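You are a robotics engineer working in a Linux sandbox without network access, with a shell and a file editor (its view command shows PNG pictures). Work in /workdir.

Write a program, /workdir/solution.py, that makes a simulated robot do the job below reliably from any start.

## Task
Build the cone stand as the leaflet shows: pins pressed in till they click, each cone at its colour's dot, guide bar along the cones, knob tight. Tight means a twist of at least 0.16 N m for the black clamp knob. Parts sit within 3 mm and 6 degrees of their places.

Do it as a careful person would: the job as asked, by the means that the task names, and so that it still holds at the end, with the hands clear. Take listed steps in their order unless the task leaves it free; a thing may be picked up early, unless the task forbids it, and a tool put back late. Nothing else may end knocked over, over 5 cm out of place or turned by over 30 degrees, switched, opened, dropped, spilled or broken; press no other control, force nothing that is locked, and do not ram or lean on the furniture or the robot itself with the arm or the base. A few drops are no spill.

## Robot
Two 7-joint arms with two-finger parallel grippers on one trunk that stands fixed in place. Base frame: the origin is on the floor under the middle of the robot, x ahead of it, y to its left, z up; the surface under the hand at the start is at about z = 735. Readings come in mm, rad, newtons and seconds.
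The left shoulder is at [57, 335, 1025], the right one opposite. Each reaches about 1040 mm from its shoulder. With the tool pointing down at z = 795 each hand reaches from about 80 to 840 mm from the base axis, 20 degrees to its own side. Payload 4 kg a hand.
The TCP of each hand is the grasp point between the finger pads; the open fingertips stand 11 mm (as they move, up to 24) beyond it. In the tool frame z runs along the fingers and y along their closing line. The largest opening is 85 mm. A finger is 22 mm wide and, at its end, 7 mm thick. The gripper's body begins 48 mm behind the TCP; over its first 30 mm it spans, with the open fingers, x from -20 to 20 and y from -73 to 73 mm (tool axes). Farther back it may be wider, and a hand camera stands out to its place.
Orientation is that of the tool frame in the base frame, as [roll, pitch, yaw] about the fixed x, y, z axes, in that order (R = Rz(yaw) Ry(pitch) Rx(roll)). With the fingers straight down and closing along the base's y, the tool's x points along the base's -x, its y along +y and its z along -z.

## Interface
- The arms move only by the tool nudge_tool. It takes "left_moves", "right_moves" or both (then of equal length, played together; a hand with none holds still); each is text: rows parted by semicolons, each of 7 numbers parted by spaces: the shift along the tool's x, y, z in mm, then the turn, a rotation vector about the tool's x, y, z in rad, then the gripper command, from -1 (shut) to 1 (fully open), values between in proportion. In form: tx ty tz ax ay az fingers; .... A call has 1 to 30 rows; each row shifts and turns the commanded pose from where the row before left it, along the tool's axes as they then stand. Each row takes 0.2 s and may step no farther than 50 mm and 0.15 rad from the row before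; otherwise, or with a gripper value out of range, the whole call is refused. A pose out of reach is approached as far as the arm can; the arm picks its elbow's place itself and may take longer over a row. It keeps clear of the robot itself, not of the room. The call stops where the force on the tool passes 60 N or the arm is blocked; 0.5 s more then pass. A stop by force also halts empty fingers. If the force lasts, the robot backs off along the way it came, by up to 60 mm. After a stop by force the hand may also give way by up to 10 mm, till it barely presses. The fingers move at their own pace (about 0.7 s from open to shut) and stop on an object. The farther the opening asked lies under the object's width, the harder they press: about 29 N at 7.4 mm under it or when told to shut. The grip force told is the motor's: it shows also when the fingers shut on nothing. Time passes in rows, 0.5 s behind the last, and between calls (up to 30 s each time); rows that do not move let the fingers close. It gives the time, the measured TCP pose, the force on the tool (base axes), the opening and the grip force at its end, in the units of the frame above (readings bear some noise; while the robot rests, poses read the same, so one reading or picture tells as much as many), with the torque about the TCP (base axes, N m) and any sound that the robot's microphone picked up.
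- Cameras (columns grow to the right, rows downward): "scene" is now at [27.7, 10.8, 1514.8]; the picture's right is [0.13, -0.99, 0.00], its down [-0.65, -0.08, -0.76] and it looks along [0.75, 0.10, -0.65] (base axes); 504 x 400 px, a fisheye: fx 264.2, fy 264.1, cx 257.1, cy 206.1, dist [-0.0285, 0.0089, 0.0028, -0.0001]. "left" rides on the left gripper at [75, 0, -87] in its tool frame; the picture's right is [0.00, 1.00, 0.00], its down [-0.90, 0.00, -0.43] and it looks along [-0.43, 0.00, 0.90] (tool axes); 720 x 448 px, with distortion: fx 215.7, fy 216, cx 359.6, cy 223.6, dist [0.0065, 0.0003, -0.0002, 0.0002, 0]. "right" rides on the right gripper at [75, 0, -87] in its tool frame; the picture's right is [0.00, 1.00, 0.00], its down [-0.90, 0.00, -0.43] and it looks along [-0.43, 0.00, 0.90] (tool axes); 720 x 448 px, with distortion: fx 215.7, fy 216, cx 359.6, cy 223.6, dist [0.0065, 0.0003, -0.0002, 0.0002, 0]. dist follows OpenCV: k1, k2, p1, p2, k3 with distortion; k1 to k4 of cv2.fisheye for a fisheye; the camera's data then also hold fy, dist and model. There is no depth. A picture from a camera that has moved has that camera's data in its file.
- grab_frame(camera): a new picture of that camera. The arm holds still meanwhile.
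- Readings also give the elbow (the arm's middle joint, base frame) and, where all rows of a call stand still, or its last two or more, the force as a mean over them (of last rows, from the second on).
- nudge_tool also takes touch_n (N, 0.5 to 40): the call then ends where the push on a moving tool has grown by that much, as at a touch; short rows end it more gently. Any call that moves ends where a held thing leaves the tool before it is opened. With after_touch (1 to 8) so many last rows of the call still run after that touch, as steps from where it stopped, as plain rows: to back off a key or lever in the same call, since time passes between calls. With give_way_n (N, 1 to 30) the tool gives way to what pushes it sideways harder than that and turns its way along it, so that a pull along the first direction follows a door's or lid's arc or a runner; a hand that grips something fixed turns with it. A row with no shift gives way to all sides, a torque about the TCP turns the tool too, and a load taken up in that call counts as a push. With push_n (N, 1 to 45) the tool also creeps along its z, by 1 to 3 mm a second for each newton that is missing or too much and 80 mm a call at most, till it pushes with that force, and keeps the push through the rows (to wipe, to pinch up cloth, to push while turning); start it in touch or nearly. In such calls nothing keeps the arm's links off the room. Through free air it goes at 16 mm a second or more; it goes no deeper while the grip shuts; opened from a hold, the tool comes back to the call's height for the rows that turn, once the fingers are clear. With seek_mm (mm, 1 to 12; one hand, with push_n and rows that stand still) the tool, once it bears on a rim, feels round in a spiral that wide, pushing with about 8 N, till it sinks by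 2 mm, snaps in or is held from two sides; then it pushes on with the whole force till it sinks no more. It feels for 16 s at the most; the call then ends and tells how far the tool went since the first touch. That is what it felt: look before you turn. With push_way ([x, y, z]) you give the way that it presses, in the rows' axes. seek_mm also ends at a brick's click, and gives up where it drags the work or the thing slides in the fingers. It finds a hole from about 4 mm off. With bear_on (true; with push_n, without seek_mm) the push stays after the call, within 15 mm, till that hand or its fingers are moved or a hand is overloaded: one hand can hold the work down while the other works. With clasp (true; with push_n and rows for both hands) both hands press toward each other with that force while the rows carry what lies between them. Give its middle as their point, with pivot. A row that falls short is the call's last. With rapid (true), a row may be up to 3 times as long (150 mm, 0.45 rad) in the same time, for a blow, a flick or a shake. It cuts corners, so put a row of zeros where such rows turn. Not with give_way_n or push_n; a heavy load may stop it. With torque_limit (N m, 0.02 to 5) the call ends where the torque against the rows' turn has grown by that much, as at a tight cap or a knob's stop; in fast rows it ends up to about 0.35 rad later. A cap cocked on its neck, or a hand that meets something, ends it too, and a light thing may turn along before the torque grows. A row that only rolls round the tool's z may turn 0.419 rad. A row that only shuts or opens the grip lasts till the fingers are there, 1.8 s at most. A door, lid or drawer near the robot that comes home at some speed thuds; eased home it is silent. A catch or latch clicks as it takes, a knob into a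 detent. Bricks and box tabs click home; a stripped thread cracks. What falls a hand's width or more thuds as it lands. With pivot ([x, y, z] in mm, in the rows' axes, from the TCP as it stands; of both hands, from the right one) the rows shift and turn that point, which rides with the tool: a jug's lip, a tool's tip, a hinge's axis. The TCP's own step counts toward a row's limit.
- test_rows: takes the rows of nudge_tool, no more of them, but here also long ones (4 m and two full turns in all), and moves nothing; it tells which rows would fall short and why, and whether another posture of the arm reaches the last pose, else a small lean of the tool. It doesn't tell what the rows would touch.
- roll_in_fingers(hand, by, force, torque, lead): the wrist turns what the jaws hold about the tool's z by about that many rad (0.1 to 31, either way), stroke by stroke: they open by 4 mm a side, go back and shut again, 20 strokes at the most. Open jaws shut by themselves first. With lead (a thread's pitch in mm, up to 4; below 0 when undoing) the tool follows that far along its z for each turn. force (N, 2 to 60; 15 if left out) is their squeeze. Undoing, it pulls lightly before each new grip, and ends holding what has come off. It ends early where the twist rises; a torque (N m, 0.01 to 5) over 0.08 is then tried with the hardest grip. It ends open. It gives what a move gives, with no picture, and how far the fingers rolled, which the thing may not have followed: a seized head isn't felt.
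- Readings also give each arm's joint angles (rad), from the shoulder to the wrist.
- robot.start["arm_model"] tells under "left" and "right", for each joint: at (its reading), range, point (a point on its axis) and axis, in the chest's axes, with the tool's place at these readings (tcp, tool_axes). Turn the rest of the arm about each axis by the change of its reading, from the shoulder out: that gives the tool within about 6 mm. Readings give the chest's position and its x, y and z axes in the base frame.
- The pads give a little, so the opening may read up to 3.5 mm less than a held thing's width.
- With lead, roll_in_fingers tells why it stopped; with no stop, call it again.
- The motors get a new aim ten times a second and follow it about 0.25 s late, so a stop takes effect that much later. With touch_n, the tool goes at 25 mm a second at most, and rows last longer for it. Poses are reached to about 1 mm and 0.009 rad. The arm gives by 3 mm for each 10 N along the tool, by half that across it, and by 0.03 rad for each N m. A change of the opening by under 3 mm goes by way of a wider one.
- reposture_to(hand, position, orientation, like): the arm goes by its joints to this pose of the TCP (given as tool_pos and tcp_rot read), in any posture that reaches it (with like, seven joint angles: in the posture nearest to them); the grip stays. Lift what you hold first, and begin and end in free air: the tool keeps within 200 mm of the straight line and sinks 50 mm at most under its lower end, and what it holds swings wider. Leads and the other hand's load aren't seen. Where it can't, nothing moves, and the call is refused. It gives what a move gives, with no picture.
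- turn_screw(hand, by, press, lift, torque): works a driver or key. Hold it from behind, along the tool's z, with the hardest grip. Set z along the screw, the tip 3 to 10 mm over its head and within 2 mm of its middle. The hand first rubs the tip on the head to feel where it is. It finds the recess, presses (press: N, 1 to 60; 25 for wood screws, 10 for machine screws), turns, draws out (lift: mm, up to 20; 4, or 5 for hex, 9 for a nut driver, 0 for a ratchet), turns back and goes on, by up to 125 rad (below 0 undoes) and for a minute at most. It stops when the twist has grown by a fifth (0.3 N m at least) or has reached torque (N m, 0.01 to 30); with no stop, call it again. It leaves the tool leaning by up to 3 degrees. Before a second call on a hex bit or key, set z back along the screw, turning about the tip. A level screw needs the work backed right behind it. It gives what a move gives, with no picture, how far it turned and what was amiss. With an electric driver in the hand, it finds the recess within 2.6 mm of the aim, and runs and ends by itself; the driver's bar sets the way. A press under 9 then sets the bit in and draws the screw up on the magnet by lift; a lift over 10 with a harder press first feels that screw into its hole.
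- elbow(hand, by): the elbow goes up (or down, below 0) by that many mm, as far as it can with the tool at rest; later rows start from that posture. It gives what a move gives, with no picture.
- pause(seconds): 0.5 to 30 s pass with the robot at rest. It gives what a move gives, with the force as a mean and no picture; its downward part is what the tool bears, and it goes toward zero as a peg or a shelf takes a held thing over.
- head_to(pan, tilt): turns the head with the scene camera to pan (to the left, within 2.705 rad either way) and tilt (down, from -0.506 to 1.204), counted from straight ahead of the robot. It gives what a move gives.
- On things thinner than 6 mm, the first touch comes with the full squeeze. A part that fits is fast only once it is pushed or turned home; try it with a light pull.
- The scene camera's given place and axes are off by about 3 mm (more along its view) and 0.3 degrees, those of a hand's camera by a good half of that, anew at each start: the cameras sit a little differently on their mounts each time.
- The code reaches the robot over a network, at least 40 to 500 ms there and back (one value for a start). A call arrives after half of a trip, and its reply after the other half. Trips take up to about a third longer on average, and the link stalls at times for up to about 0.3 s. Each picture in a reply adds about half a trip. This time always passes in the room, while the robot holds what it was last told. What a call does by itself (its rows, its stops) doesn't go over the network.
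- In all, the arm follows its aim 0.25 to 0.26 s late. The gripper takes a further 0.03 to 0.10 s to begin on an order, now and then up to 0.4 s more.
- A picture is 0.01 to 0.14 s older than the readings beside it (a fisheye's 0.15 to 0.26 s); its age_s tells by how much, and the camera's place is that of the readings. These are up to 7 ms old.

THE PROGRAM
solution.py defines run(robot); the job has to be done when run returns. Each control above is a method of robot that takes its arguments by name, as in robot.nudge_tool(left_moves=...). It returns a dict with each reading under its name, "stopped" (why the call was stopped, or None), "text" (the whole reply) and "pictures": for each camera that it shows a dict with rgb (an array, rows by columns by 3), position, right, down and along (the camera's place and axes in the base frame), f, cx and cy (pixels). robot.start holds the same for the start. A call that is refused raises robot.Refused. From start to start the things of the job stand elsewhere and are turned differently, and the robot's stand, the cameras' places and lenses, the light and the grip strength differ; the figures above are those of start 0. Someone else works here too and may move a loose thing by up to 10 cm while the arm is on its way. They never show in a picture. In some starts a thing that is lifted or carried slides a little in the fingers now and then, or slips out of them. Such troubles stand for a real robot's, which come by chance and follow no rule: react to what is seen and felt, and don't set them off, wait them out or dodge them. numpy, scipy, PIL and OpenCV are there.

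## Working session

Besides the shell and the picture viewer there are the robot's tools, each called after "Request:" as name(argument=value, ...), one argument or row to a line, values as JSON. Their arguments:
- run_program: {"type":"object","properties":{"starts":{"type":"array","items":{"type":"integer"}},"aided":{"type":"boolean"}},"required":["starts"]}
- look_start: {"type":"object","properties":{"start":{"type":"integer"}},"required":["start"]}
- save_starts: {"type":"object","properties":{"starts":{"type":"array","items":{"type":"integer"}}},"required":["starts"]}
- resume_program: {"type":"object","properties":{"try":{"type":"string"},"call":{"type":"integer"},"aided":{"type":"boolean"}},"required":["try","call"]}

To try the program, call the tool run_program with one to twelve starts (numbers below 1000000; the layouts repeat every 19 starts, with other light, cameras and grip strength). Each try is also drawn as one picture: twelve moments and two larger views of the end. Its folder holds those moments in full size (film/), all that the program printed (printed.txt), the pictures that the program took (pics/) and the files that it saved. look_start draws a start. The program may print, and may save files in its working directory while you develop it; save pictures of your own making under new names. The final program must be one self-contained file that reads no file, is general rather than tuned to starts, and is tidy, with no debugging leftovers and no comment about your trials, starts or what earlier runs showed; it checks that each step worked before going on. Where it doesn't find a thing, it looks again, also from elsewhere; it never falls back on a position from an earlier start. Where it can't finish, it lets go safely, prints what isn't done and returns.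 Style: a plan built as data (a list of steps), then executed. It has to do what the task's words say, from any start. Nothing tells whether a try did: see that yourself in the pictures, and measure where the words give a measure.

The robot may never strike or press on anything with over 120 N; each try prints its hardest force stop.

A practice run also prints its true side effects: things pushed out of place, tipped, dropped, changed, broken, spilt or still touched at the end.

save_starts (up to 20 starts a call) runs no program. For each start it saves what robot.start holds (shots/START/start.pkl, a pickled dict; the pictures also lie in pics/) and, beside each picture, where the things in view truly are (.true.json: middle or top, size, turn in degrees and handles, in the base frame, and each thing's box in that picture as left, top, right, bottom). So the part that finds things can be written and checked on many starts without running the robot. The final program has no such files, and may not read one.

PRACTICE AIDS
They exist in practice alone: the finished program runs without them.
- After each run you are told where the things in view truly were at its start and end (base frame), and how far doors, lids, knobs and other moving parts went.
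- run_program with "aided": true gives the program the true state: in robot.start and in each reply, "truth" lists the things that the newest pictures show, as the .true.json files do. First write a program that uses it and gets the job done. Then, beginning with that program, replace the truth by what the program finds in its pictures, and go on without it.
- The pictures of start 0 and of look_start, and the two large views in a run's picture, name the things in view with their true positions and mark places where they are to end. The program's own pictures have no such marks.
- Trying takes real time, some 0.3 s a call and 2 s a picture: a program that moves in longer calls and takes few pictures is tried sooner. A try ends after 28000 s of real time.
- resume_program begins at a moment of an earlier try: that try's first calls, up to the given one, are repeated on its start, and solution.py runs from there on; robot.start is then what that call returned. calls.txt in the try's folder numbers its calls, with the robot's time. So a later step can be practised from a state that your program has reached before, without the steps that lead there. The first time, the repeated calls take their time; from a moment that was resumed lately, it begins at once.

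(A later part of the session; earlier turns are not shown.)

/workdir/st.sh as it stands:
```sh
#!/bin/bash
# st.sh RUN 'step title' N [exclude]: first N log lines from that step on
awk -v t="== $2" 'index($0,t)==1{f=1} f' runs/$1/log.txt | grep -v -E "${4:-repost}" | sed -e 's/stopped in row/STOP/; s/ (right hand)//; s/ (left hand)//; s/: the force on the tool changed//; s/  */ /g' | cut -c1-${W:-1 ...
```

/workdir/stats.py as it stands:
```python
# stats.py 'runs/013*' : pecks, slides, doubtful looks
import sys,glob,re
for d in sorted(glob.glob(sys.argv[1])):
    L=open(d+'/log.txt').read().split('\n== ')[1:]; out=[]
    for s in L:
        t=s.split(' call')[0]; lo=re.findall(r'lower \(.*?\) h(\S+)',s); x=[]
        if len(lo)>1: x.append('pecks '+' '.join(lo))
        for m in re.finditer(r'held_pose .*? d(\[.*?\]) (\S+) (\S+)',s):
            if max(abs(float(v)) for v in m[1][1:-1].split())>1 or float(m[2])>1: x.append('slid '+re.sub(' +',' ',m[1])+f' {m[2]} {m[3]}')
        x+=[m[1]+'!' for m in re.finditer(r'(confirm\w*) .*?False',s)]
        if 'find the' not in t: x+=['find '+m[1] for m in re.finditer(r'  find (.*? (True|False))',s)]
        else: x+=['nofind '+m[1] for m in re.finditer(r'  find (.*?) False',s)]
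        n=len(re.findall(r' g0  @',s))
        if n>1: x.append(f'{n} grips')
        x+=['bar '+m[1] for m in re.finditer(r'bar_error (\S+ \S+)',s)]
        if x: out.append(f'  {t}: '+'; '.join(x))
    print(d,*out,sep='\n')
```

Request:
run_program(
  starts=[58,59,63,65,66,67,71,72],
  aided=true,
)

```text
start 58: the program ran to its end; ended at 1416 s after 441 calls; force stops 0; side effects: none; picture: runs/015_start58/film.png
truly, at the start (base frame, mm): cone stand base middle [671.0, -101.0, 751.0], turned -101.0 degrees; grey felt pad middle [723.0, 381.0, 741.0], turned 11.0 degrees; white cone insert middle [387.0, -282.0, 756.0], turned -99.0 degrees; yellow overlock cone middle [745.0, -418.0, 789.0], turned -45.0 degrees; grey felt pad middle [417.0, 231.0, 747.0], turned -168.0 degrees; white cone insert middle [634.0, -331.0, 758.0], turned -75.0 degrees; green overlock cone middle [771.0, 189.0, 787.0], turned -57.0 degrees; grey felt pad middle [725.0, -619.0, 741.0], turned 14.0 degrees; white cone insert middle [414.0, 348.0, 752.0], turned 79.0 degrees; red overlock cone middle [725.0, -525.0, 789.0], turned -113.0 degrees; grey felt pad middle [483.0, -241.0, 747.0], turned -177.0 degrees; white cone insert middle [677.0, 280.0, 758.0], turned 124.0 degrees; blue overlock cone middle [624.0, 163.0, 789.0], turned -116.0 degrees; black lower mast middle [465.0, -402.0, 804.0], turned -90.0 degrees; silver upper mast middle [465.0, -348.0, 806.0], turned -90.0 degrees; thread guide bar middle [540.0, -110.0, 747.0], turned -90.0 degrees
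truly, at the end (base frame, mm): cone stand base middle [671.0, -101.0, 751.0], turned -101.0 degrees; grey felt pad middle [697.0, 31.0, 767.0], turned -18.0 degrees; yellow overlock cone middle [698.0, 32.0, 821.0], turned -15.0 degrees; grey felt pad middle [661.0, -154.0, 767.0], turned -139.0 degrees; white cone insert middle [645.0, -233.0, 790.0], turned -89.0 degrees; green overlock cone middle [681.0, -47.0, 821.0], turned -31.0 degrees; grey felt pad middle [682.0, -47.0, 767.0], turned 14.0 degrees; red overlock cone middle [660.0, -155.0, 821.0], turned -113.0 degrees; grey felt pad middle [645.0, -233.0, 767.0], turned -177.0 degrees; blue overlock cone middle [645.0, -233.0, 821.0], turned -116.0 degrees; black lower mast middle [671.0, -101.0, 802.0], turned -13.0 degrees; silver upper mast middle [671.0, -101.0, 899.0], turned -99.0 degrees; thread guide bar middle [671.0, -101.0, 937.0], turned -102.0 degrees; black clamp knob middle [671.0, -101.0, 952.0], turned 169.0 degrees; mast holder middle [465.0, -375.0, 752.0], turned -90.0 degrees
pad at +55 mm: the robot refused a move: it found no way there; nothing moved
pad at +55 mm: the robot refused a move: it found no way there; nothing moved
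pad at +55 mm: the robot refused a move: it found no way there; nothing moved
pad at +55 mm: the robot refused a move: it found no way there; nothing moved
pad at +55 mm: the robot refused a move: it found no way there; nothing moved
pad at -55 mm: the right hand has no free way
The cone stand is built.
clock 1416.0 real 3119

start 59: the program ran to its end; ended at 1418 s after 573 calls; force stops 0; side effects: none; picture: runs/015_start59/film.png
truly, at the start (base frame, mm): cone stand base middle [590.0, -48.0, 751.0], turned -90.0 degrees; grey felt pad middle [445.0, 278.0, 747.0], turned 31.0 degrees; white cone insert middle [354.0, 147.0, 758.0], turned 169.0 degrees; yellow overlock cone middle [663.0, -276.0, 789.0], turned -74.0 degrees; grey felt pad middle [509.0, 384.0, 747.0], turned 107.0 degrees; white cone insert middle [504.0, -559.0, 752.0], turned 90.0 degrees; green overlock cone middle [642.0, 373.0, 789.0], turned 5.0 degrees; grey felt pad middle [709.0, -451.0, 746.0], turned 171.0 degrees; white cone insert middle [724.0, 237.0, 752.0], turned 43.0 degrees; red overlock cone middle [574.0, -396.0, 789.0], turned -13.0 degrees; grey felt pad middle [393.0, -569.0, 741.0], turned -85.0 degrees; white cone insert middle [500.0, 143.0, 758.0], turned 131.0 degrees; blue overlock cone middle [584.0, 204.0, 789.0], turned 74.0 degrees; black lower mast middle [415.0, -340.0, 804.0], turned -90.0 degrees; silver upper mast middle [415.0, -286.0, 806.0], turned -90.0 degrees; thread guide bar middle [490.0, -48.0, 747.0], turned -90.0 degrees
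truly, at the end (base frame, mm): cone stand base middle [590.0, -48.0, 751.0], turned -90.0 degrees; grey felt pad middle [590.0, -104.0, 767.0], turned 1.0 degrees; yellow overlock cone middle [591.0, 86.0, 821.0], turned -74.0 degrees; grey felt pad middle [591.0, 87.0, 767.0], turned 76.0 degrees; green overlock cone middle [589.0, 12.0, 823.0], turned -43.0 degrees; grey felt pad middle [590.0, -184.0, 767.0], turned -150.0 degrees; red overlock cone middle [591.0, -104.0, 821.0], turned -13.0 degrees; grey felt pad middle [590.0, 7.0, 767.0], turned -27.0 degrees; blue overlock cone middle [590.0, -183.0, 821.0], turned 29.0 degrees; black lower mast middle [590.0, -33.0, 811.0], turned 93.0 degrees; silver upper mast middle [533.0, 135.0, 767.0], turned 29.0 degrees; thread guide bar middle [514.0, 168.0, 764.0], turned 30.0 degrees; black clamp knob middle [504.0, 186.0, 762.0], turned 58.0 degrees; mast holder middle [414.0, -313.0, 752.0], turned -90.0 degrees
insert at -55 mm: the insert slipped out of the right hand
knob onto the stud: the knob didn't go in
knob onto the stud: the knob didn't go in
knob onto the stud: the knob met nothing
knob onto the stud: the knob met nothing
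knob onto the stud: the knob is not where it was
knob onto the stud: the knob is not where it was
Not done: knob onto the stud; knob tight; guide bar along the cones
clock 1418.3 real 3389

start 63: the program ran to its end; ended at 1465 s after 506 calls; force stops 0; side effects: none; picture: runs/015_start63/film.png
truly, at the start (base frame, mm): cone stand base middle [557.0, 81.0, 751.0], turned -93.0 degrees; grey felt pad middle [421.0, 529.0, 741.0], turned -49.0 degrees; white cone insert middle [270.0, -86.0, 758.0], turned -23.0 degrees; yellow overlock cone middle [622.0, -268.0, 787.0], turned -47.0 degrees; grey felt pad middle [326.0, 287.0, 747.0], turned -136.0 degrees; white cone insert middle [249.0, -270.0, 758.0], turned 100.0 degrees; green overlock cone middle [622.0, 389.0, 787.0], turned -72.0 degrees; grey felt pad middle [515.0, -260.0, 747.0], turned 112.0 degrees; white cone insert middle [368.0, 441.0, 758.0], turned -80.0 degrees; red overlock cone middle [482.0, -346.0, 789.0], turned -76.0 degrees; grey felt pad middle [419.0, -167.0, 747.0], turned 29.0 degrees; white cone insert middle [253.0, 410.0, 758.0], turned -169.0 degrees; blue overlock cone middle [492.0, 333.0, 789.0], turned -171.0 degrees; black lower mast middle [315.0, -252.0, 804.0], turned -90.0 degrees; silver upper mast middle [315.0, -198.0, 806.0], turned -90.0 degrees; thread guide bar middle [400.0, 55.0, 747.0], turned -77.0 degrees
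truly, at the end (base frame, mm): cone stand base middle [557.0, 81.0, 751.0], turned -93.0 degrees; grey felt pad middle [561.0, 136.0, 767.0], turned -48.0 degrees; yellow overlock cone middle [565.0, 216.0, 821.0], turned -1.0 degrees; grey felt pad middle [565.0, 215.0, 767.0], turned -136.0 degrees; green overlock cone middle [561.0, 135.0, 821.0], turned -164.0 degrees; grey felt pad middle [554.0, 26.0, 767.0], turned 112.0 degrees; red overlock cone middle [555.0, 26.0, 821.0], turned -76.0 degrees; grey felt pad middle [550.0, -54.0, 767.0], turned 29.0 degrees; blue overlock cone middle [550.0, -54.0, 821.0], turned 147.0 degrees; black lower mast middle [557.0, 81.0, 802.0], turned -3.0 degrees; silver upper mast middle [557.0, 81.0, 899.0], turned -89.0 degrees; thread guide bar middle [557.0, 81.0, 937.0], turned -93.0 degrees; black clamp knob middle [557.0, 81.0, 952.0], turned 96.0 degrees; mast holder middle [315.0, -225.0, 752.0], turned -90.0 degrees
green cone at its dot: the green cone slipped out of the left hand
The cone stand is built.
clock 1464.8 real 3423

start 65: the program ran to its end; ended at 1248 s after 449 calls; force stops 0; side effects: none; picture: runs/015_start65/film.png
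truly, at the start (base frame, mm): cone stand base middle [540.0, 40.0, 751.0], turned -90.0 degrees; grey felt pad middle [570.0, 502.0, 744.0], turned -15.0 degrees; white cone insert middle [646.0, -90.0, 758.0], turned 51.0 degrees; yellow overlock cone middle [571.0, -196.0, 789.0], turned -61.0 degrees; grey felt pad middle [656.0, 400.0, 747.0], turned -6.0 degrees; white cone insert middle [302.0, -204.0, 758.0], turned 77.0 degrees; green overlock cone middle [494.0, 369.0, 789.0], turned 102.0 degrees; grey felt pad middle [411.0, -402.0, 747.0], turned -173.0 degrees; white cone insert middle [288.0, 377.0, 757.0], turned -136.0 degrees; red overlock cone middle [536.0, -315.0, 789.0], turned 77.0 degrees; grey felt pad middle [670.0, -418.0, 744.0], turned -75.0 degrees; white cone insert middle [544.0, 265.0, 758.0], turned -171.0 degrees; blue overlock cone middle [727.0, 319.0, 759.0], turned -90.0 degrees; black lower mast middle [365.0, -252.0, 804.0], turned -90.0 degrees; silver upper mast middle [365.0, -198.0, 806.0], turned -90.0 degrees; thread guide bar middle [431.0, -38.0, 747.0], turned 92.0 degrees
truly, at the end (base frame, mm): cone stand base middle [540.0, 40.0, 751.0], turned -90.0 degrees; grey felt pad middle [540.0, 96.0, 767.0], turned -87.0 degrees; yellow overlock cone middle [541.0, 176.0, 821.0], turned -61.0 degrees; grey felt pad middle [540.0, 175.0, 767.0], turned -9.0 degrees; green overlock cone middle [540.0, 96.0, 821.0], turned 57.0 degrees; grey felt pad middle [541.0, -94.0, 767.0], turned -96.0 degrees; red overlock cone middle [541.0, -15.0, 821.0], turned 76.0 degrees; grey felt pad middle [541.0, -14.0, 767.0], turned -12.0 degrees; blue overlock cone middle [541.0, -95.0, 821.0], turned -30.0 degrees; black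 lower mast middle [540.0, 40.0, 802.0], turned -1.0 degrees; silver upper mast middle [540.0, 40.0, 899.0], turned -88.0 degrees; thread guide bar middle [540.0, 40.0, 937.0], turned 90.0 degrees; black clamp knob middle [540.0, 40.0, 952.0], turned 101.0 degrees; mast holder middle [365.0, -225.0, 752.0], turned -90.0 degrees
The cone stand is built.
clock 1248.3 real 3101

start 66: the program ran to its end; ended at 1364 s after 438 calls; force stops 0; side effects: none; picture: runs/015_start66/film.png
truly, at the start (base frame, mm): cone stand base middle [590.0, -60.0, 751.0], turned -90.0 degrees; grey felt pad middle [729.0, 213.0, 744.0], turned -77.0 degrees; white cone insert middle [502.0, -256.0, 758.0], turned 18.0 degrees; yellow overlock cone middle [692.0, -373.0, 789.0], turned 174.0 degrees; grey felt pad middle [501.0, 392.0, 745.0], turned 156.0 degrees; white cone insert middle [608.0, -273.0, 758.0], turned 43.0 degrees; green overlock cone middle [648.0, 332.0, 789.0], turned 34.0 degrees; grey felt pad middle [494.0, -502.0, 747.0], turned 79.0 degrees; white cone insert middle [620.0, 452.0, 752.0], turned 101.0 degrees; red overlock cone middle [680.0, -467.0, 789.0], turned -44.0 degrees; grey felt pad middle [586.0, -475.0, 747.0], turned -33.0 degrees; white cone insert middle [543.0, 261.0, 758.0], turned 178.0 degrees; blue overlock cone middle [612.0, 183.0, 789.0], turned 57.0 degrees; black lower mast middle [415.0, -352.0, 804.0], turned -90.0 degrees; silver upper mast middle [415.0, -298.0, 806.0], turned -90.0 degrees; thread guide bar middle [490.0, -60.0, 747.0], turned -90.0 degrees
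truly, at the end (base frame, mm): cone stand base middle [590.0, -60.0, 751.0], turned -90.0 degrees; grey felt pad middle [590.0, -115.0, 767.0], turned -78.0 degrees; yellow overlock cone middle [591.0, 76.0, 821.0], turned 174.0 degrees; grey felt pad middle [591.0, 75.0, 767.0], turned 153.0 degrees; green overlock cone middle [591.0, -5.0, 821.0], turned -11.0 degrees; grey felt pad middle [591.0, -5.0, 767.0], turned 158.0 degrees; red overlock cone middle [591.0, -115.0, 821.0], turned -44.0 degrees; grey felt pad middle [590.0, -195.0, 767.0], turned -33.0 degrees; blue overlock cone middle [590.0, -195.0, 821.0], turned 58.0 degrees; black lower mast middle [590.0, -60.0, 802.0], turned -1.0 degrees; silver upper mast middle [590.0, -60.0, 899.0], turned -87.0 degrees; thread guide bar middle [590.0, -60.0, 937.0], turned -91.0 degrees; black clamp knob middle [590.0, -60.0, 952.0], turned -173.0 degrees; mast holder middle [415.0, -325.0, 752.0], turned -90.0 degrees
The cone stand is built.
clock 1363.3 real 3451

start 67: the program ran to its end; ended at 1402 s after 481 calls; force stops 0; side effects: none; picture: runs/015_start67/film.png
truly, at the start (base frame, mm): cone stand base middle [538.0, -12.0, 751.0], turned -90.0 degrees; grey felt pad middle [377.0, 467.0, 741.0], turned -100.0 degrees; white cone insert middle [524.0, -258.0, 758.0], turned -90.0 degrees; yellow overlock cone middle [456.0, -242.0, 789.0], turned 176.0 degrees; grey felt pad middle [328.0, 329.0, 747.0], turned 117.0 degrees; white cone insert middle [316.0, -82.0, 758.0], turned 161.0 degrees; green overlock cone middle [566.0, 446.0, 787.0], turned 170.0 degrees; grey felt pad middle [617.0, -388.0, 747.0], turned -77.0 degrees; white cone insert middle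 [435.0, 349.0, 758.0], turned -65.0 degrees; red overlock cone middle [542.0, -388.0, 789.0], turned -180.0 degrees; grey felt pad middle [703.0, -327.0, 741.0], turned 66.0 degrees; white cone insert middle [701.0, 282.0, 752.0], turned -106.0 degrees; blue overlock cone middle [601.0, 243.0, 789.0], turned -45.0 degrees; black lower mast middle [364.0, -305.0, 804.0], turned -90.0 degrees; silver upper mast middle [364.0, -251.0, 806.0], turned -90.0 degrees; thread guide bar middle [438.0, -12.0, 747.0], turned -90.0 degrees
truly, at the end (base frame, mm): cone stand base middle [538.0, -12.0, 751.0], turned -90.0 degrees; grey felt pad middle [538.0, 43.0, 767.0], turned -160.0 degrees; yellow overlock cone middle [538.0, 123.0, 821.0], turned 176.0 degrees; grey felt pad middle [537.0, 123.0, 767.0], turned 86.0 degrees; green overlock cone middle [538.0, 43.0, 821.0], turned 92.0 degrees; grey felt pad middle [538.0, -68.0, 767.0], turned -32.0 degrees; red overlock cone middle [538.0, -67.0, 821.0], turned -177.0 degrees; grey felt pad middle [538.0, -147.0, 767.0], turned 94.0 degrees; blue overlock cone middle [538.0, -148.0, 821.0], turned -75.0 degrees; black lower mast middle [538.0, -12.0, 802.0], turned -2.0 degrees; silver upper mast middle [538.0, -12.0, 899.0], turned -88.0 degrees; thread guide bar middle [538.0, -12.0, 937.0], turned -90.0 degrees; black clamp knob middle [538.0, -12.0, 952.0], turned 143.0 degrees; mast holder middle [364.0, -278.0, 752.0], turned -90.0 degrees
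insert at +55 mm: the insert slipped out of the right hand
The cone stand is built.
clock 1402.1 real 3441

start 71: the program ran to its end; ended at 1467 s after 480 calls; force stops 0; side effects: none; picture: runs/015_start71/film.png
truly, at the start (base frame, mm): cone stand base middle [540.0, -60.0, 751.0], turned -90.0 degrees; grey felt pad middle [488.0, 304.0, 747.0], turned 157.0 degrees; white cone insert middle [633.0, 27.0, 758.0], turned 9.0 degrees; yellow overlock cone middle [525.0, -310.0, 789.0], turned -173.0 degrees; grey felt pad middle [356.0, 235.0, 747.0], turned 25.0 degrees; white cone insert middle [376.0, -129.0, 758.0], turned 180.0 degrees; green overlock cone middle [596.0, 454.0, 760.0], turned 170.0 degrees; grey felt pad middle [541.0, -428.0, 747.0], turned 4.0 degrees; white cone insert middle [484.0, 180.0, 758.0], turned 100.0 degrees; red overlock cone middle [611.0, -525.0, 786.0], turned -122.0 degrees; grey felt pad middle [305.0, -491.0, 747.0], turned -100.0 degrees; white cone insert middle [460.0, 458.0, 752.0], turned -26.0 degrees; blue overlock cone middle [574.0, 188.0, 789.0], turned -134.0 degrees; black lower mast middle [365.0, -352.0, 804.0], turned -90.0 degrees; silver upper mast middle [365.0, -298.0, 806.0], turned -90.0 degrees; thread guide bar middle [440.0, -60.0, 747.0], turned -90.0 degrees
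truly, at the end (base frame, mm): cone stand base middle [540.0, -60.0, 751.0], turned -90.0 degrees; grey felt pad middle [540.0, 75.0, 767.0], turned 127.0 degrees; yellow overlock cone middle [541.0, 75.0, 821.0], turned -173.0 degrees; grey felt pad middle [540.0, -115.0, 767.0], turned -5.0 degrees; green overlock cone middle [541.0, -5.0, 821.0], turned 121.0 degrees; grey felt pad middle [541.0, -195.0, 767.0], turned 34.0 degrees; red overlock cone middle [539.0, -115.0, 821.0], turned -115.0 degrees; grey felt pad middle [541.0, -5.0, 767.0], turned -26.0 degrees; blue overlock cone middle [540.0, -195.0, 821.0], turned -179.0 degrees; black lower mast middle [540.0, -60.0, 802.0], turned -2.0 degrees; silver upper mast middle [540.0, -60.0, 899.0], turned -88.0 degrees; thread guide bar middle [540.0, -60.0, 937.0], turned -91.0 degrees; black clamp knob middle [540.0, -60.0, 952.0], turned -9.0 degrees; mast holder middle [365.0, -325.0, 752.0], turned -90.0 degrees
knob onto the stud: the left hand has no free way
The cone stand is built.
clock 1467.2 real 3104

start 72: the program ran to its end; ended at 1301 s after 468 calls; force stops 0; side effects: none; picture: runs/015_start72/film.png
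truly, at the start (base frame, mm): cone stand base middle [590.0, -60.0, 751.0], turned -90.0 degrees; grey felt pad middle [400.0, 371.0, 747.0], turned -116.0 degrees; white cone insert middle [365.0, 171.0, 758.0], turned -171.0 degrees; yellow overlock cone middle [672.0, -298.0, 789.0], turned 106.0 degrees; grey felt pad middle [687.0, 72.0, 747.0], turned 93.0 degrees; white cone insert middle [396.0, -169.0, 758.0], turned -58.0 degrees; green overlock cone middle [667.0, 309.0, 789.0], turned 4.0 degrees; grey felt pad middle [527.0, -495.0, 747.0], turned -161.0 degrees; white cone insert middle [537.0, 426.0, 752.0], turned -94.0 degrees; red overlock cone middle [678.0, -429.0, 789.0], turned -42.0 degrees; grey felt pad middle [526.0, -295.0, 747.0], turned -176.0 degrees; white cone insert middle [493.0, 266.0, 758.0], turned 31.0 degrees; blue overlock cone middle [650.0, 196.0, 789.0], turned 147.0 degrees; black lower mast middle [415.0, -352.0, 804.0], turned -90.0 degrees; silver upper mast middle [415.0, -298.0, 806.0], turned -90.0 degrees; thread guide bar middle [490.0, -60.0, 747.0], turned -90.0 degrees
truly, at the end (base frame, mm): cone stand base middle [590.0, -60.0, 751.0], turned -90.0 degrees; grey felt pad middle [590.0, 75.0, 767.0], turned -146.0 degrees; yellow overlock cone middle [590.0, 74.0, 821.0], turned 106.0 degrees; grey felt pad middle [590.0, -116.0, 767.0], turned 104.0 degrees; green overlock cone middle [590.0, -6.0, 821.0], turned -41.0 degrees; grey felt pad middle [590.0, -6.0, 767.0], turned -101.0 degrees; red overlock cone middle [590.0, -116.0, 821.0], turned -42.0 degrees; grey felt pad middle [589.0, -196.0, 767.0], turned -162.0 degrees; blue overlock cone middle [590.0, -196.0, 821.0], turned 102.0 degrees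; black lower mast middle [590.0, -60.0, 802.0], turned -2.0 degrees; silver upper mast middle [590.0, -60.0, 899.0], turned -89.0 degrees; thread guide bar middle [590.0, -60.0, 937.0], turned -91.0 degrees; black clamp knob middle [590.0, -60.0, 952.0], turned 4.0 degrees; mast holder middle [415.0, -325.0, 752.0], turned -90.0 degrees
pad at +55 mm: the pad slipped out of the left hand
The cone stand is built.
clock 1301.3 real 3054
```

```bash
cd /workdir; python stats.py 'runs/015*' 2>&1 | cut -c1-260; W=170 ./st.sh 015_start59 'black mast' 130
```

```text
runs/015_start58
  guide bar along the cones: bar -2.9 0.8; bar -0.5 0.7
runs/015_start59
  pin at +135 mm: slid [-0. 0. -1.5] 0.0 0.22>0.35
  insert at +55 mm: slid [ 0. -0. -1.5] 0.0 0.44>0.58
  insert at -55 mm: slid [-0. -0. -1.5] 0.0 0.33>0.59; find insert True; 3 grips
  knob onto the stud: pecks 2.1 15.0 14.8 14.7 14.8 14.8 14.7 14.8 14.5 14.6 14.6 15.0 14.6 14.8 14.4 14.9 14.6 14.8 14.6 14.5 14.7 14.5 14.6 14.7 14.7 14.4 14.7 14.8 14.6 25.7 25.7 25.5 25.7 25.1 25.8 25.8 25.4 25.5 25.7 25.3 25.8 25.9 25.1 25.0; slid [ 0. -0
runs/015_start63
  pin at -55 mm: slid [ 0. -0. -1.5] 0.0 0.30>0.47
  insert at -55 mm: 2 grips
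  green cone at its dot: find green cone True; 3 grips
  knob onto the stud: 2 grips
  guide bar along the cones: bar -7.2 0.3; bar 0.4 0.3
runs/015_start65
  pad at -135 mm: slid [ 0. -0. 1.5] 0.0 0.53>0.67
  silver mast into the black one: slid [-0. -0. 1.5] 0.0 0.35>0.53
  guide bar along the cones: bar -4.1 0.3; bar 0.3 0.2
runs/015_start66
  guide bar along the cones: bar -7.6 0.4; bar -1.1 0.7
runs/015_start67
  pad at +135 mm: find pad True
  pad at -135 mm: slid [ 0. 0. -1.5] 0.0 0.58>0.71
  insert at +55 mm: find insert True; 3 grips
  red cone at its dot: slid [ 0. -0. 4.5] 0.0 0.27>0.55
  knob onto the stud: 2 grips
  guide bar along the cones: bar -5.3 0.5; bar -0.7 0.7
runs/015_start71
  red cone at its dot: confirm_seated!
  silver mast into the black one: pecks 13.0 -0.2; find knob False
  knob onto the stud: find knob True; 2 grips
  guide bar along the cones: bar -0.7 0.4
runs/015_start72
  pad at +55 mm: find pad True; 3 grips
  knob onto the stud: pecks 0.5 13.6 0.6; slid [ 0. 0. -1.5] 0.0 0.48>0.68
  guide bar along the cones: bar -8.4 0.2; bar -1.0 0.4
== black mast into the base call 355 clock 926.2 real 1866
 first_move lower mast [ 415. -340.5 804. ] 0.1 right z[ -0. -0. -10.] x[10. 0. -0.]
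 first_move lower mast [ 415. -340.5 804. ] 0.1 right z[ -0. -0. -10.] x[10. 0. -0.]
 356 +2.4 r rows2 [0. 0. 0.] g32 @[ 271.5 -525.3 1034.6] F[-0.1 -1. -0.2] w32.3/0.1 
 360 look right
 confirm lower mast True [ 414. -340.6 804. ] t0.0 h90.0 ERR [-1. -0.6 0. ] t0 h-90.0 0.85
 first_move lower mast [ 414. -340.6 804. ] 0.1 right z[ -0. 0. -10.] x[10. -0. -0.]
 362 +3.5 r rows14 [ 0. 0. 54.] g32 touch_n=4.5 @[ 413.6 -340.7 848.9] F[ 0.3 -0.1 0. ] w32.3/0.1 
 363 look right
 confirm lower mast True [ 413.1 -340.5 804. ] t0.0 h90.0 ERR [-1.9 -0.5 0. ] t0 h-90.0 0.82
 364 +1.9 r rows2 [0. 0. 0.] g0 @[ 413.9 -340.7 849.4] F[ 0.4 -0.2 -0.5] w18.0/40.5 
 365 +2.9 r rows11 [ 0. 0. -54.] g0 touch_n=8.0 @[ 413.9 -339.9 903.6] F[-0.6 0.7 0. ] w18.0/40.3 
 370 look right
 held_pose lower mast d[0. 0. 0.] 0.0 0.52>0.52 [591.1 -48.6 834.5] t0.0 h-90.2 ERR [ 0.1 -0.6 0.5] t0 h0.0
 confirm_base True [590.5 -49. 751. ] t0.0 h-90.0 ERR [ 0.5 -1. 0. ] t0 h-90.0 0.87
 372 +3.1 r rows13 [ 0.1 0. 45. ] g0 touch_n=4.5 @[590.3 -48.6 847.1] F[-0.3 0.2 -0.5] w18.0/40.9 STOP 12: the force on the tool change
 lower (0, 0) h0.2 miss [-0.4 -0.1]
 373 +1.3 r rows2 [0. 0. 0.] g32 @[590.4 -48.5 847.1] F[-0.6 -0.7 -0.4] w31.8/0.1 
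 374 +2.2 r rows7 [ 0.1 0.2 -32.8] g32 touch_n=8.0 @[590.6 -48.3 880.8] F[0.4 0.8 0.3] w31.8/0.1 
 376 look right
 confirm_base True [590.3 -49.2 751. ] t0.0 h-90.1 ERR [ 0.3 -1.2 0. ] t0 h-90.0 0.85
 confirm_seated lower mast True [590.4 -49.3 802. ] t0.0 h-90.1 ERR [ 0.4 -1.3 0. ] t0 h0.0 0.66 off [ 0.1 -0.1 0. ]
== silver mast into the black one call 376 clock 964.5 real 1926
 first_move upper mast [ 415. -286.5 806. ] 0.1 right z[ -0. -0. -10.] x[10. 0. -0.]
 first_move upper mast [ 415. -286.5 806. ] 0.1 right z[ -0. -0. -10.] x[10. 0. -0.]
 377 +2.3 r rows2 [0. 0. 0.] g28 @[590.2 -48.7 900.8] F[ 0.7 -0.2 0.3] w27.8/0.1 
 382 look right
 confirm upper mast True [ 414.2 -286.6 806. ] t0.0 h90.4 ERR [-0.8 -0.6 0. ] t0 h-90.0 0.32
 first_move upper mast [ 414.2 -286.6 806. ] 0.1 right z[ -0. -0. -10.] x[10. 0.1 -0. ]
 384 +4.5 r rows19 [ 0. 0. 74.] g28 touch_n=4.5 @[ 414.1 -286.2 833.7] F[1.6 0.5 0.2] w27.8/0.1 
 385 look right
 confirm upper mast True [ 413.1 -286.6 806. ] t0.0 h90.2 ERR [-1.9 -0.6 0. ] t0 h-90.0 0.64
 386 +1.9 r rows2 [0. 0. 0.] g0 @[ 414.1 -286.2 834.1] F[ 0.1 -0.5 0.2] w13.9/40.3 
 387 +3.8 r rows15 [ 0. 0. -74.] g0 touch_n=8.0 @[ 414.5 -287. 907.7] F[-0.4 -0.4 -0.6] w13.9/40.3 
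 392 look right
 held_pose upper mast d[0. 0. 0.] 0.0 0.53>0.53 [590.5 -50.4 931.6] t0.2 h179.8 ERR [-1.5 -0.4 -0.4] t0 h-90.0
 confirm_base True [590.8 -48.8 751. ] t0.0 h-90.0 ERR [ 0.8 -0.8 0. ] t0 h-90.0 0.75 top [590.1 -48.7 802. ] t0.6 h-89.6 ERR [ 0.1 -0.7 -0. ] t0 h0.0 sway [-1.2 0.2]
 394 +3.1 r rows13 [ 0. 0. 45.] g0 touch_n=4.5 @[590.2 -48.4 927. ] F[-0.2 0.3 0.5] w13.9/41.2 STOP 12: the force on the tool change
 lower (0, 0) h0.3 miss [-0.4 0.1]
 395 +1.4 r rows2 [0. 0. 0.] g28 @[590.2 -48.4 926.9] F[0.6 0.5 0.4] w27.6/0.1 
 396 +2.1 r rows7 [ 0.3 0.3 -32.7] g28 touch_n=8.0 @[590.1 -48.8 960.4] F[-0.8 0.5 0.1] w27.6/0.0 
 398 look right
 confirm_base True [591. -48.8 751. ] t0.0 h-90.1 ERR [ 1. -0.8 0. ] t0 h-90.0 0.78 top [589.5 -48.7 802. ] t1.4 h-89.9 ERR [-0.5 -0.7 -0. ] t0 h0.0 sway [-2.8 0.2]
 confirm_seated upper mast True [589.8 -49.1 899. ] t0.0 h-89.9 ERR [-0.2 -1.1 0. ] t0 h-90.0 0.39 off [-1.2 -0.2 0. ]
== guide bar onto the mast call 398 clock 1002.1 real 1978
 first_move bar [490.3 -48.2 747. ] 1.5 right z[ 0. 0. -10.] x[ 0. 10. 0.]
 first_move bar [490.3 -48.2 747. ] 1.5 right z[ 0. 0. -10.] x[ 0. 10. 0.]
 399 +2.2 r rows2 [0. 0. 0.] g34 @[ 590.4 -48.9 1000.4] F[-0.8 0.2 -0.3] w34.0/0.0 
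 402 look right
 confirm bar True [490.3 -48.4 747. ] t0.0 h89.9 ERR [ 0.3 -0.4 0. ] t0 h-90.0 0.86
 first_move bar [490.3 -48.4 747. ] 1.5 right z[ -0. 0. -10.] x[ 0. 10. 0.]
 403 +7.4 r rows9 [-0.2 0. 32. ] g34 touch_n=4.5 @[490.5 -48.3 766.3] F[ 1.1 -0.3 0.1] w33.6/0.0 
 404 look right
 confirm bar True [490.2 -48.5 747. ] t0.0 h89.9 ERR [ 0.2 -0.5 0. ] t0 h-90.0 0.80
 405 +5.3 r rows2 [0. 0. 0.] g0 @[490.7 -48.3 766.8] F[-0.2 0.3 -0.2] w19.8/41.0 
 406 +2.1 r rows7 [ 0. 0. -32.] g0 touch_n=8.0 @[490.3 -47.8 798.7] F[ 0.1 -0.2 -0.6] w19.8/40.7 
 409 look right
 held_pose bar d[0. 0. 0.] 0.0 0.72>0.72 [589.8 -49.4 980.7] t0.3 h-90.1 ERR [-0.2 -0.4 -0.3] t0 h-90.0
 confirm_base True [590.4 -48.9 751. ] t0.0 h-90.1 ERR [ 0.4 -0.9 0. ] t0 h-90.0 0.84 top [589.3 -49.1 899. ] t0.0 h-89.9 ERR [-0.7 -1.1 0. ] t0 h-90.0 sway [-1.2 -0.2]
 410 +4.1 r rows15 [-0.1 -0.5 56. ] g0 touch_n=4.5 @[589.9 -48.4 956.6] F[0.4 0.3 1.5] w19.8/40.6 STOP 14: the force on the tool change
 lower (0, 0) h0.3 miss [0.7 0.4]
 411 +1.7 r rows2 [0. 0. 0.] g34 @[589.5 -49.2 956.6] F[ 0.2 -0.8 -0.4] w34.3/0.1 
 412 +2.5 r rows9 [ -0.7 -0.6 -43.7] g34 touch_n=8.0 @[ 588.8 -49.5 1001.2] F[ 0.9 -0.1 -0.1] w34.3/0.2 
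 413 look right
 confirm_base True [590.1 -49.1 751. ] t0.0 h-90.1 ERR [ 0.1 -1.1 0. ] t0 h-90.0 0.83 top [589.8 -49.5 899. ] t0.3 h-89.9 ERR [-0.2 -1.5 -0. ] t0 h-90.0 sway [ 0.1 -0.4]
 confirm_seated bar True [590.1 -49.5 937. ] t0.0 h-90.1 ERR [ 0.1 -1.5 0. ] t0 h-90.0 0.71 off [-0. -0.4 0. ]
== knob onto the stud call 413 clock 1039.5 real 2041
 first_move knob [ 394.4 -446.7 750. ] 0.0 right z[ 0. 0. -10.] x[ 9.7 -2.6 0. ]
 first_move knob [ 394.4 -446.7 750. ] 0.0 right z[ 0. 0. -10.] x[ 9.7 -2.6 0. ]
 414 +3.3 r rows2 [0. 0. 0.] g45 @[ 588.8 -49.5 1000.8] F[ 0.2 -1.1 0. ] w44.3/0.1 
 418 look right
 confirm knob True [ 394.5 -446.8 750. ] t0.0 0.61
 first_move knob [ 394.5 -446.8 750. ] 0.0 right z[ -0. -0. -10.] x[ 9.7 -2.6 -0. ]
 419 +6.6 r rows10 [ 0.1 0.1 37. ] g45 touch_n=4.5 @[ 394.5 -446.7 767.2] F[-0.8 -0.1 0.3] w44.3/0.0 
 420 look right
 confirm knob True [ 393.9 -446.7 750. ] t0.0 0.48
 421 +4.5 r rows2 [0. 0. 0.] g0 @[ 394.5 -446.7 767.1] F[0.4 0.1 0.1] w31.0/40.9 
 422 +2.3 r rows8 [ 0. 0. -37.] g0 touch_n=8.0 @[ 394.8 -447.1 803.8] F[0.9 0.3 0.1] w31.0/41.1 
 426 look right
 held_pose knob d[ 0. -0. -3.] 0.0 -0.12>0.54 [590.4 -49.4 986.2] t0.1
 confirm_base True [590.8 -48.5 751. ] t0.0 h-90.0 ERR [ 0.8 -0.5 0. ] t0 h-90.0 0.74 top [589.3 -48.6 937. ] t0.4 h-90.1 ERR [-0.7 -0.6 -0. ] t0 h-90.0 sway [-1.6 -0.1]
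 428 look right
 held_pose knob d[0. 0. 0.] 0.0 0.58>0.58 [589.6 -49.4 983.7] t0.1
 confirm_base True [590.9 -48.5 751. ] t0.0 h-90.0 ERR [ 0.9 -0.5 0. ] t0 h-90.0 0.72 top [589.4 -48.9 937. ] t0.4 h-90.1 ERR [-0.6 -0.9 -0. ] t0 h-90.0 sway [-1.6 -0.4]
 429 +3.3 r rows12 [ 0.1 0.2 41. ] g0 touch_n=4.5 @[590.3 -48.4 974.3] F[1.1 1. 0.6] w30.2/41.4 STOP 10: the force on the tool change
 lower (0, 0) h2.1 miss [0.5 0.8]
 430 +1.7 r rows5 [ -0.1 0.6 -23.9] g0 touch_n=8.0 @[589.5 -50. 997.9] F[ 0.2 0.2 -1.9] w30.2/40.5 
 431 +2.1 r rows12 [-1.5 0.3 41. ] g0 touch_n=4.5 @[589. -48.7 987.2] F[ 0.3 0.5 -1.4] w30.2/41.3 STOP 7
 lower (-1, 0) h15.0 miss [-0.7 0.4]
 432 +1.3 r rows3 [ 1.1 0. -11. ] g0 touch_n=8.0 @[589.8 -49.3 997.6] F[-0.4 0.1 -1.3] w30.2/40.9 
 433 +2.0 r rows12 [-0.4 0.2 41. ] g0 touch_n=4.5 @[590.1 -49.3 987. ] F[-0.2 0.6 0.2] w30.2/40.6 STOP 6
 lower (0, 0) h14.8 miss [ 0.2 -0.2]
 434 +1.3 r rows3 [ -0.2 -0.3 -11.2] g0 touch_n=8.0 @[589.7 -49.4 997.9] F[ 0. 0.2 -1.3] w30.2/40.5 
 435 +2.1 r rows12 [-0.1 -1.2 41. ] g0 touch_n=4.5 @[590.2 -47.8 986.9] F[ 0.4 0. -0.1] w30.2/41.0 STOP 7
 lower (0, -1) h14.7 miss [0.4 1.4]
 436 +1.3 r rows3 [ 0.1 1.2 -11.3] g0 touch_n=8.0 @[589.8 -49.8 997.8] F[ 0.6 0.4 -2. ] w30.2/40.2 
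 437 +2.1 r rows12 [-0.2 0.4 41. ] g0 touch_n=4.5 @[589.2 -48.7 987. ] F[ 0. 0.4 -0.7] w30.2/40.9 STOP 7
 lower (0, 0) h14.8 miss [-0.6 0.4]
 438 +1.3 r rows3 [ 0.9 0.1 -11.2] g0 touch_n=8.0 @[590. -49.1 997.9] F[-1.2 -0.9 -1.1] w30.2/41.2 
 439 +2.0 r rows12 [-0.3 1.5 41. ] g0 touch_n=4.5 @[590.3 -50.4 987. ] F[-0.4 -0.4 0.7] w30.2/40.9 STOP 6
 lower (0, 1) h14.8 miss [ 0.5 -1.4]
 440 +1.3 r rows3 [ -0.6 -1.2 -11.2] g0 touch_n=8.0 @[589.4 -49.9 998.3] F[ 0.8 0.6 -0.8] w30.2/40.7 
 441 +2.1 r rows12 [-0.3 0.1 41. ] g0 touch_n=4.5 @[589.8 -48.5 986.9] F[ 0.5 -0.2 0.1] w30.2/40.7 STOP 7
 lower (0, 0) h14.7 miss [0. 0.5]
 442 +1.3 r rows3 [ 0.3 0.5 -11.3] g0 touch_n=8.0 @[590. -49.7 997.7] F[ 0.3 -0.4 -1. ] w30.2/41.3 
 443 +2.1 r rows12 [ 1. 0.1 41. ] g0 touch_n=4.5 @[591.4 -49.4 987. ] F[0.5 0.4 0.2] w30.2/40.5 STOP 7
 lower (1, 0) h14.8 miss [ 1.6 -0.4]
 444 +1.3 r rows3 [ -1.4 0. -11.2] g0 touch_n=8.0 @[589.8 -49.8 998.2] F[-0.5 0.5 -1.3] w30.2/41.1 
 445 +2.0 r rows12 [-0.3 0.1 41. ] g0 touch_n=4.5 @[590. -49.4 986.7] F[0. 0.3 0.1] w30.2/40.7 STOP 7
 lower (0, 0) h14.5 miss [ 0.2 -0.4]
 446 +1.4 r rows3 [ -0.1 -0.4 -11.5] g0 touch_n=8.0 @[589.9 -48.8 997.7] F[ 0.4 0.1 -0.9] w30.2/40.5 
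 447 +1.9 r rows12 [-1.6 -1.2 41. ] g0 touch_n=4.5 @[589.1 -47.5 986.8] F[-0.1 0. 0.5] w30.2/40.6 STOP 6
 lower (-1, -1) h14.6 miss [-0.7 1.6]
 448 +1.3 r rows3 [ 1.3 1.2 -11.4] g0 touch_n=8.0 @[590.4 -49.8 998.1] F[-0.4 -0.2 -1.3] w30.2/40.8 
 449 +2.1 r rows12 [-0.3 0.1 41. ] g0 touch_n=4.5 @[590. -49.3 986.8] F[0.6 0.7 0.3] w30.2/41.1 STOP 7
 lower (0, 0) h14.6 miss [ 0.3 -0.2]
 450 +1.3 r rows3 [ -0. -0.3 -11.4] g0 touch_n=8.0 @[589.8 -49.7 998. ] F[ 0.1 0.1 -1.3] w30.2/41.1 
 451 +2.0 r rows12 [-1.7 1.6 41. ] g0 touch_n=4.5 @[588.3 -49.7 987.2] F[-0.3 -0.3 0.9] w30.2/41.2 STOP 7
 lower (-1, 1) h15.0 miss [-1.7 -0.6]
 452 +1.4 r rows3 [ 1.4 -1.1 -11. ] g0 touch_n=8.0 @[589.8 -49.6 998.2] F[-0.2 -0.1 -1.9] w30.2/40.8 
 453 +2.0 r rows12 [ 0. 0.1 41. ] g0 touch_n=4.5 @[590.5 -48.7 986.8] F[-0.4 0.1 0.2] w30.2/41.0 STOP 7
 lower (0, 0) h14.6 miss [0.5 0.4]
 454 +1.3 r rows3 [ -0.5 0.5 -11.4] g0 touch_n=8.0 @[589.1 -49.5 998.2] F[ 0.2 0.7 -1. ] w30.2/41.0 
 455 +1.9 r rows12 [ 1.3 -1.2 41. ] g0 touch_n=4.5 @[591. -49.3 987. ] F[-1.5 0.8 -0.3] w30.2/40.9 STOP 6
 lower (1, -1) h14.8 miss [ 1. -0.2]
 456 +1.3 r rows3 [ -1.1 0. -11.2] g0 touch_n=8.0 @[589.4 -48.8 997.8] F[-0.1 0.2 -1.3] w30.2/40.6 
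 457 +2.1 r rows12 [ 0. 0.1 41. ] g0 touch_n=4.5 @[590.2 -47.9 986.6] F[ 0. -0.1 0.6] w30.2/41.0 STOP 7
 lower (0, 0) h14.4 miss [0.4 1.2]
 458 +1.3 r rows3 [ 0.1 1.1 -11.6] g0 touch_n=8.0 @[589.6 -49.2 998.6] F[ 0.1 -0.1 -0.7] w30.2/40.9 
 459 +2.1 r rows12 [ 1.1 1.5 41. ] g0 touch_n=4.5 @[590.2 -51.5 987.1] F[-0.2 -0.2 0.2] w30.2/41.2 STOP 7
```

View /workdir/runs/015_start59/film.png

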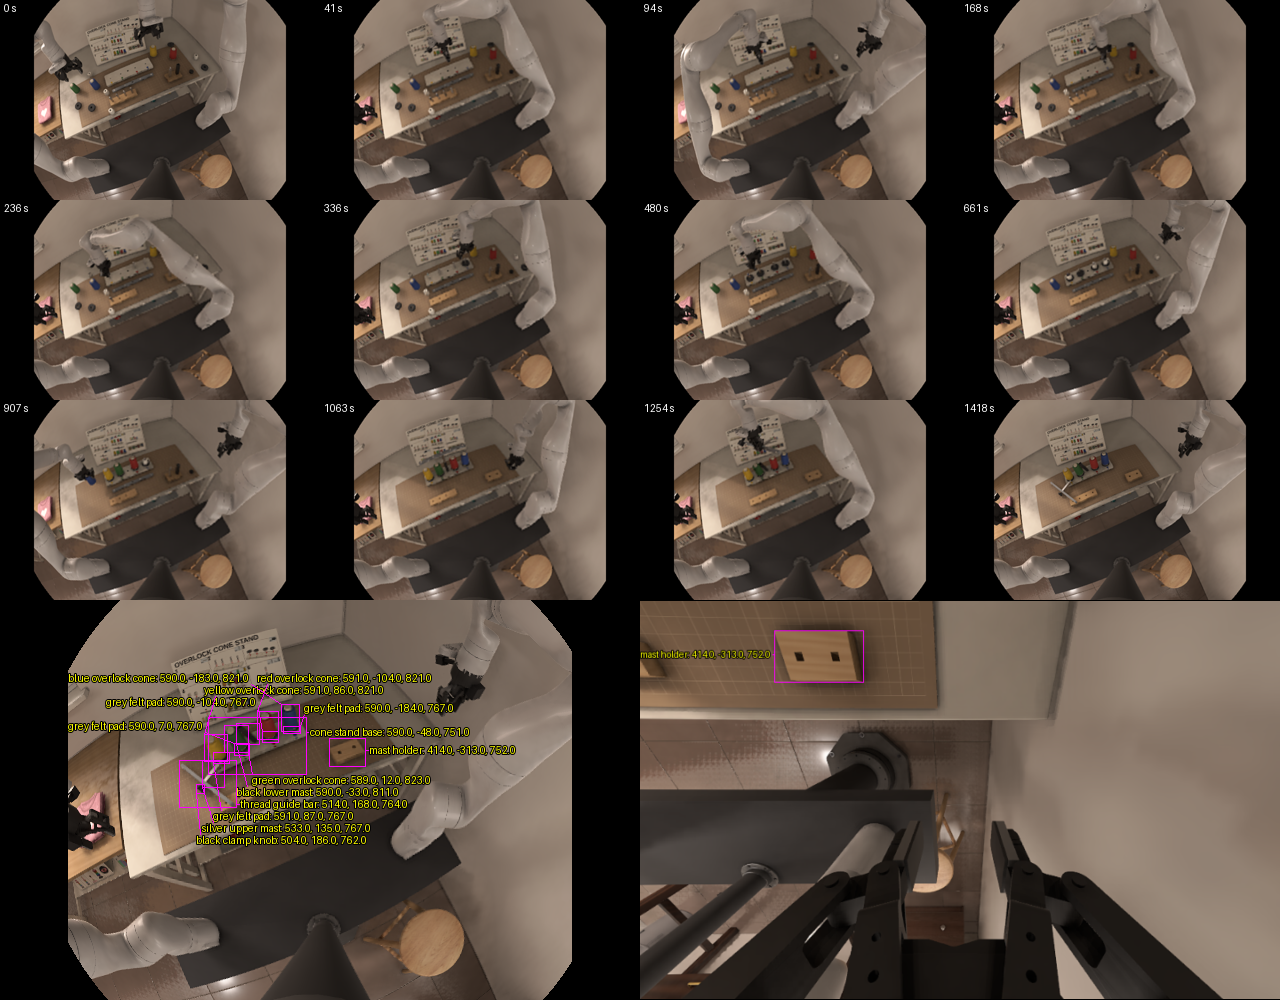

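```bash
cd /workdir; for r in runs/01[345]*; do echo $r $(awk '/^== knob onto/{f=1} /^== knob tight/{f=0} f' $r/log.txt | grep -E "held_pose|lower \(" | head -5 | sed -E 's/ +/ /g; s/held_pose knob//; s/\[[0-9 .-]{18,}\].*//' | tr '\n' ';' | cut -c1-230); done
```

```text
runs/013_start38
runs/013_start42 d[0. 0. 0.] 0.0 0.60>0.60 ; lower (0, 0) h-0.0 miss [-0.2 -0.4];
runs/013_start43
runs/013_start45
runs/014_start41 d[0. 0. 0.] 0.0 0.45>0.45 [ 336. -152. 779.9] t0.3; d[0. 0. 0.] 0.0 0.66>0.66 [547.3 -23.8 984. ] t0.1; lower (0, 0) h-0.0 miss [-0.9 -0. ];
runs/014_start49 d[0. 0. 0.] 0.0 0.53>0.53 [498.9 22. 984. ] t0.2; lower (0, 0) h3.3 miss [-0.1 -0.1]; lower (-1, 0) h3.3 miss [-1.1 0.7]; lower (0, -1) h3.4 miss [-0.7 0.2]; lower (0, 1) h3.2 miss [-0.6 -0.5];
runs/014_start50
runs/014_start51
runs/014_start54 d[0. 0. 0.] 0.0 0.67>0.67 [590.1 -59.6 984. ] t0.1; lower (0, 0) h0.1 miss [ 0.7 -1.5];
runs/014_start57 d[0. 0. 0.] 0.0 0.66>0.66 ; lower (0, 0) h0.1 miss [-1.2 -1.3];
runs/014_start62 d[0. 0. 0.] 0.0 0.62>0.62 [339.5 14.3 780.3] t0.4; d[0. 0. 0.] 0.0 0.50>0.50 [238.6 -84.9 779.9] t0.2; d[0. 0. 0.] 0.0 0.60>0.60 [339.5 14.9 780. ] t0.2; d[0. 0. 0.] 0.0 0.68>0.68 [482.7 72.1 984.3] t0.1; lower (0, 0) h-0.1 m
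runs/015_start58 d[0. 0. 0.] 0.0 0.60>0.60 [671. -99.9 984.1] t0.2; lower (0, 0) h0.8 miss [ 0.5 -0.3];
runs/015_start59 d[ 0. -0. -3.] 0.0 -0.12>0.54 [590.4 -49.4 986.2] t0.1; d[0. 0. 0.] 0.0 0.58>0.58 [589.6 -49.4 983.7] t0.1; lower (0, 0) h2.1 miss [0.5 0.8]; lower (-1, 0) h15.0 miss [-0.7 0.4]; lower (0, 0) h14.8 miss [ 0.2 -0.2];
runs/015_start63 d[0. 0. 0.] 0.0 0.68>0.68 ; d[0. 0. 0.] 0.0 0.60>0.60 [558.5 81.5 982.8] t0.1; lower (0, 0) h0.5 miss [ 0.1 -0. ];
runs/015_start65 d[0. 0. 0.] 0.0 0.67>0.67 [541.1 40.1 983.9] t0.3; lower (0, 0) h0.2 miss [0.3 0.3];
runs/015_start66 d[0. 0. 0.] 0.0 0.65>0.65 [590.5 -59.4 984.2] t0.1; lower (0, 0) h0.1 miss [ 0.2 -0.6];
runs/015_start67 d[0. 0. 0.] 0.0 0.49>0.49 [434.9 207.2 779.7] t0.1; d[0. 0. 0.] 0.0 0.58>0.58 [538.5 -13. 984. ] t0.1; lower (0, 0) h-1.1 miss [-0.3 -0. ];
runs/015_start71 d[0. 0. 0.] 0.0 0.60>0.60 [435.4 160.5 780. ] t0.2; d[0. 0. 0.] 0.0 0.56>0.56 [540.3 -61.1 984.2] t0.1; lower (0, 0) h0.2 miss [-0.4 0.1];
runs/015_start72 d[ 0. 0. -1.5] 0.0 0.48>0.68 [589. -60.7 986.3] t0.1; lower (0, 0) h0.5 miss [0.6 0.9]; lower (-1, 0) h13.6 miss [-1.5 -0.7]; lower (0, 0) h0.6 miss [0.5 0.4];
```

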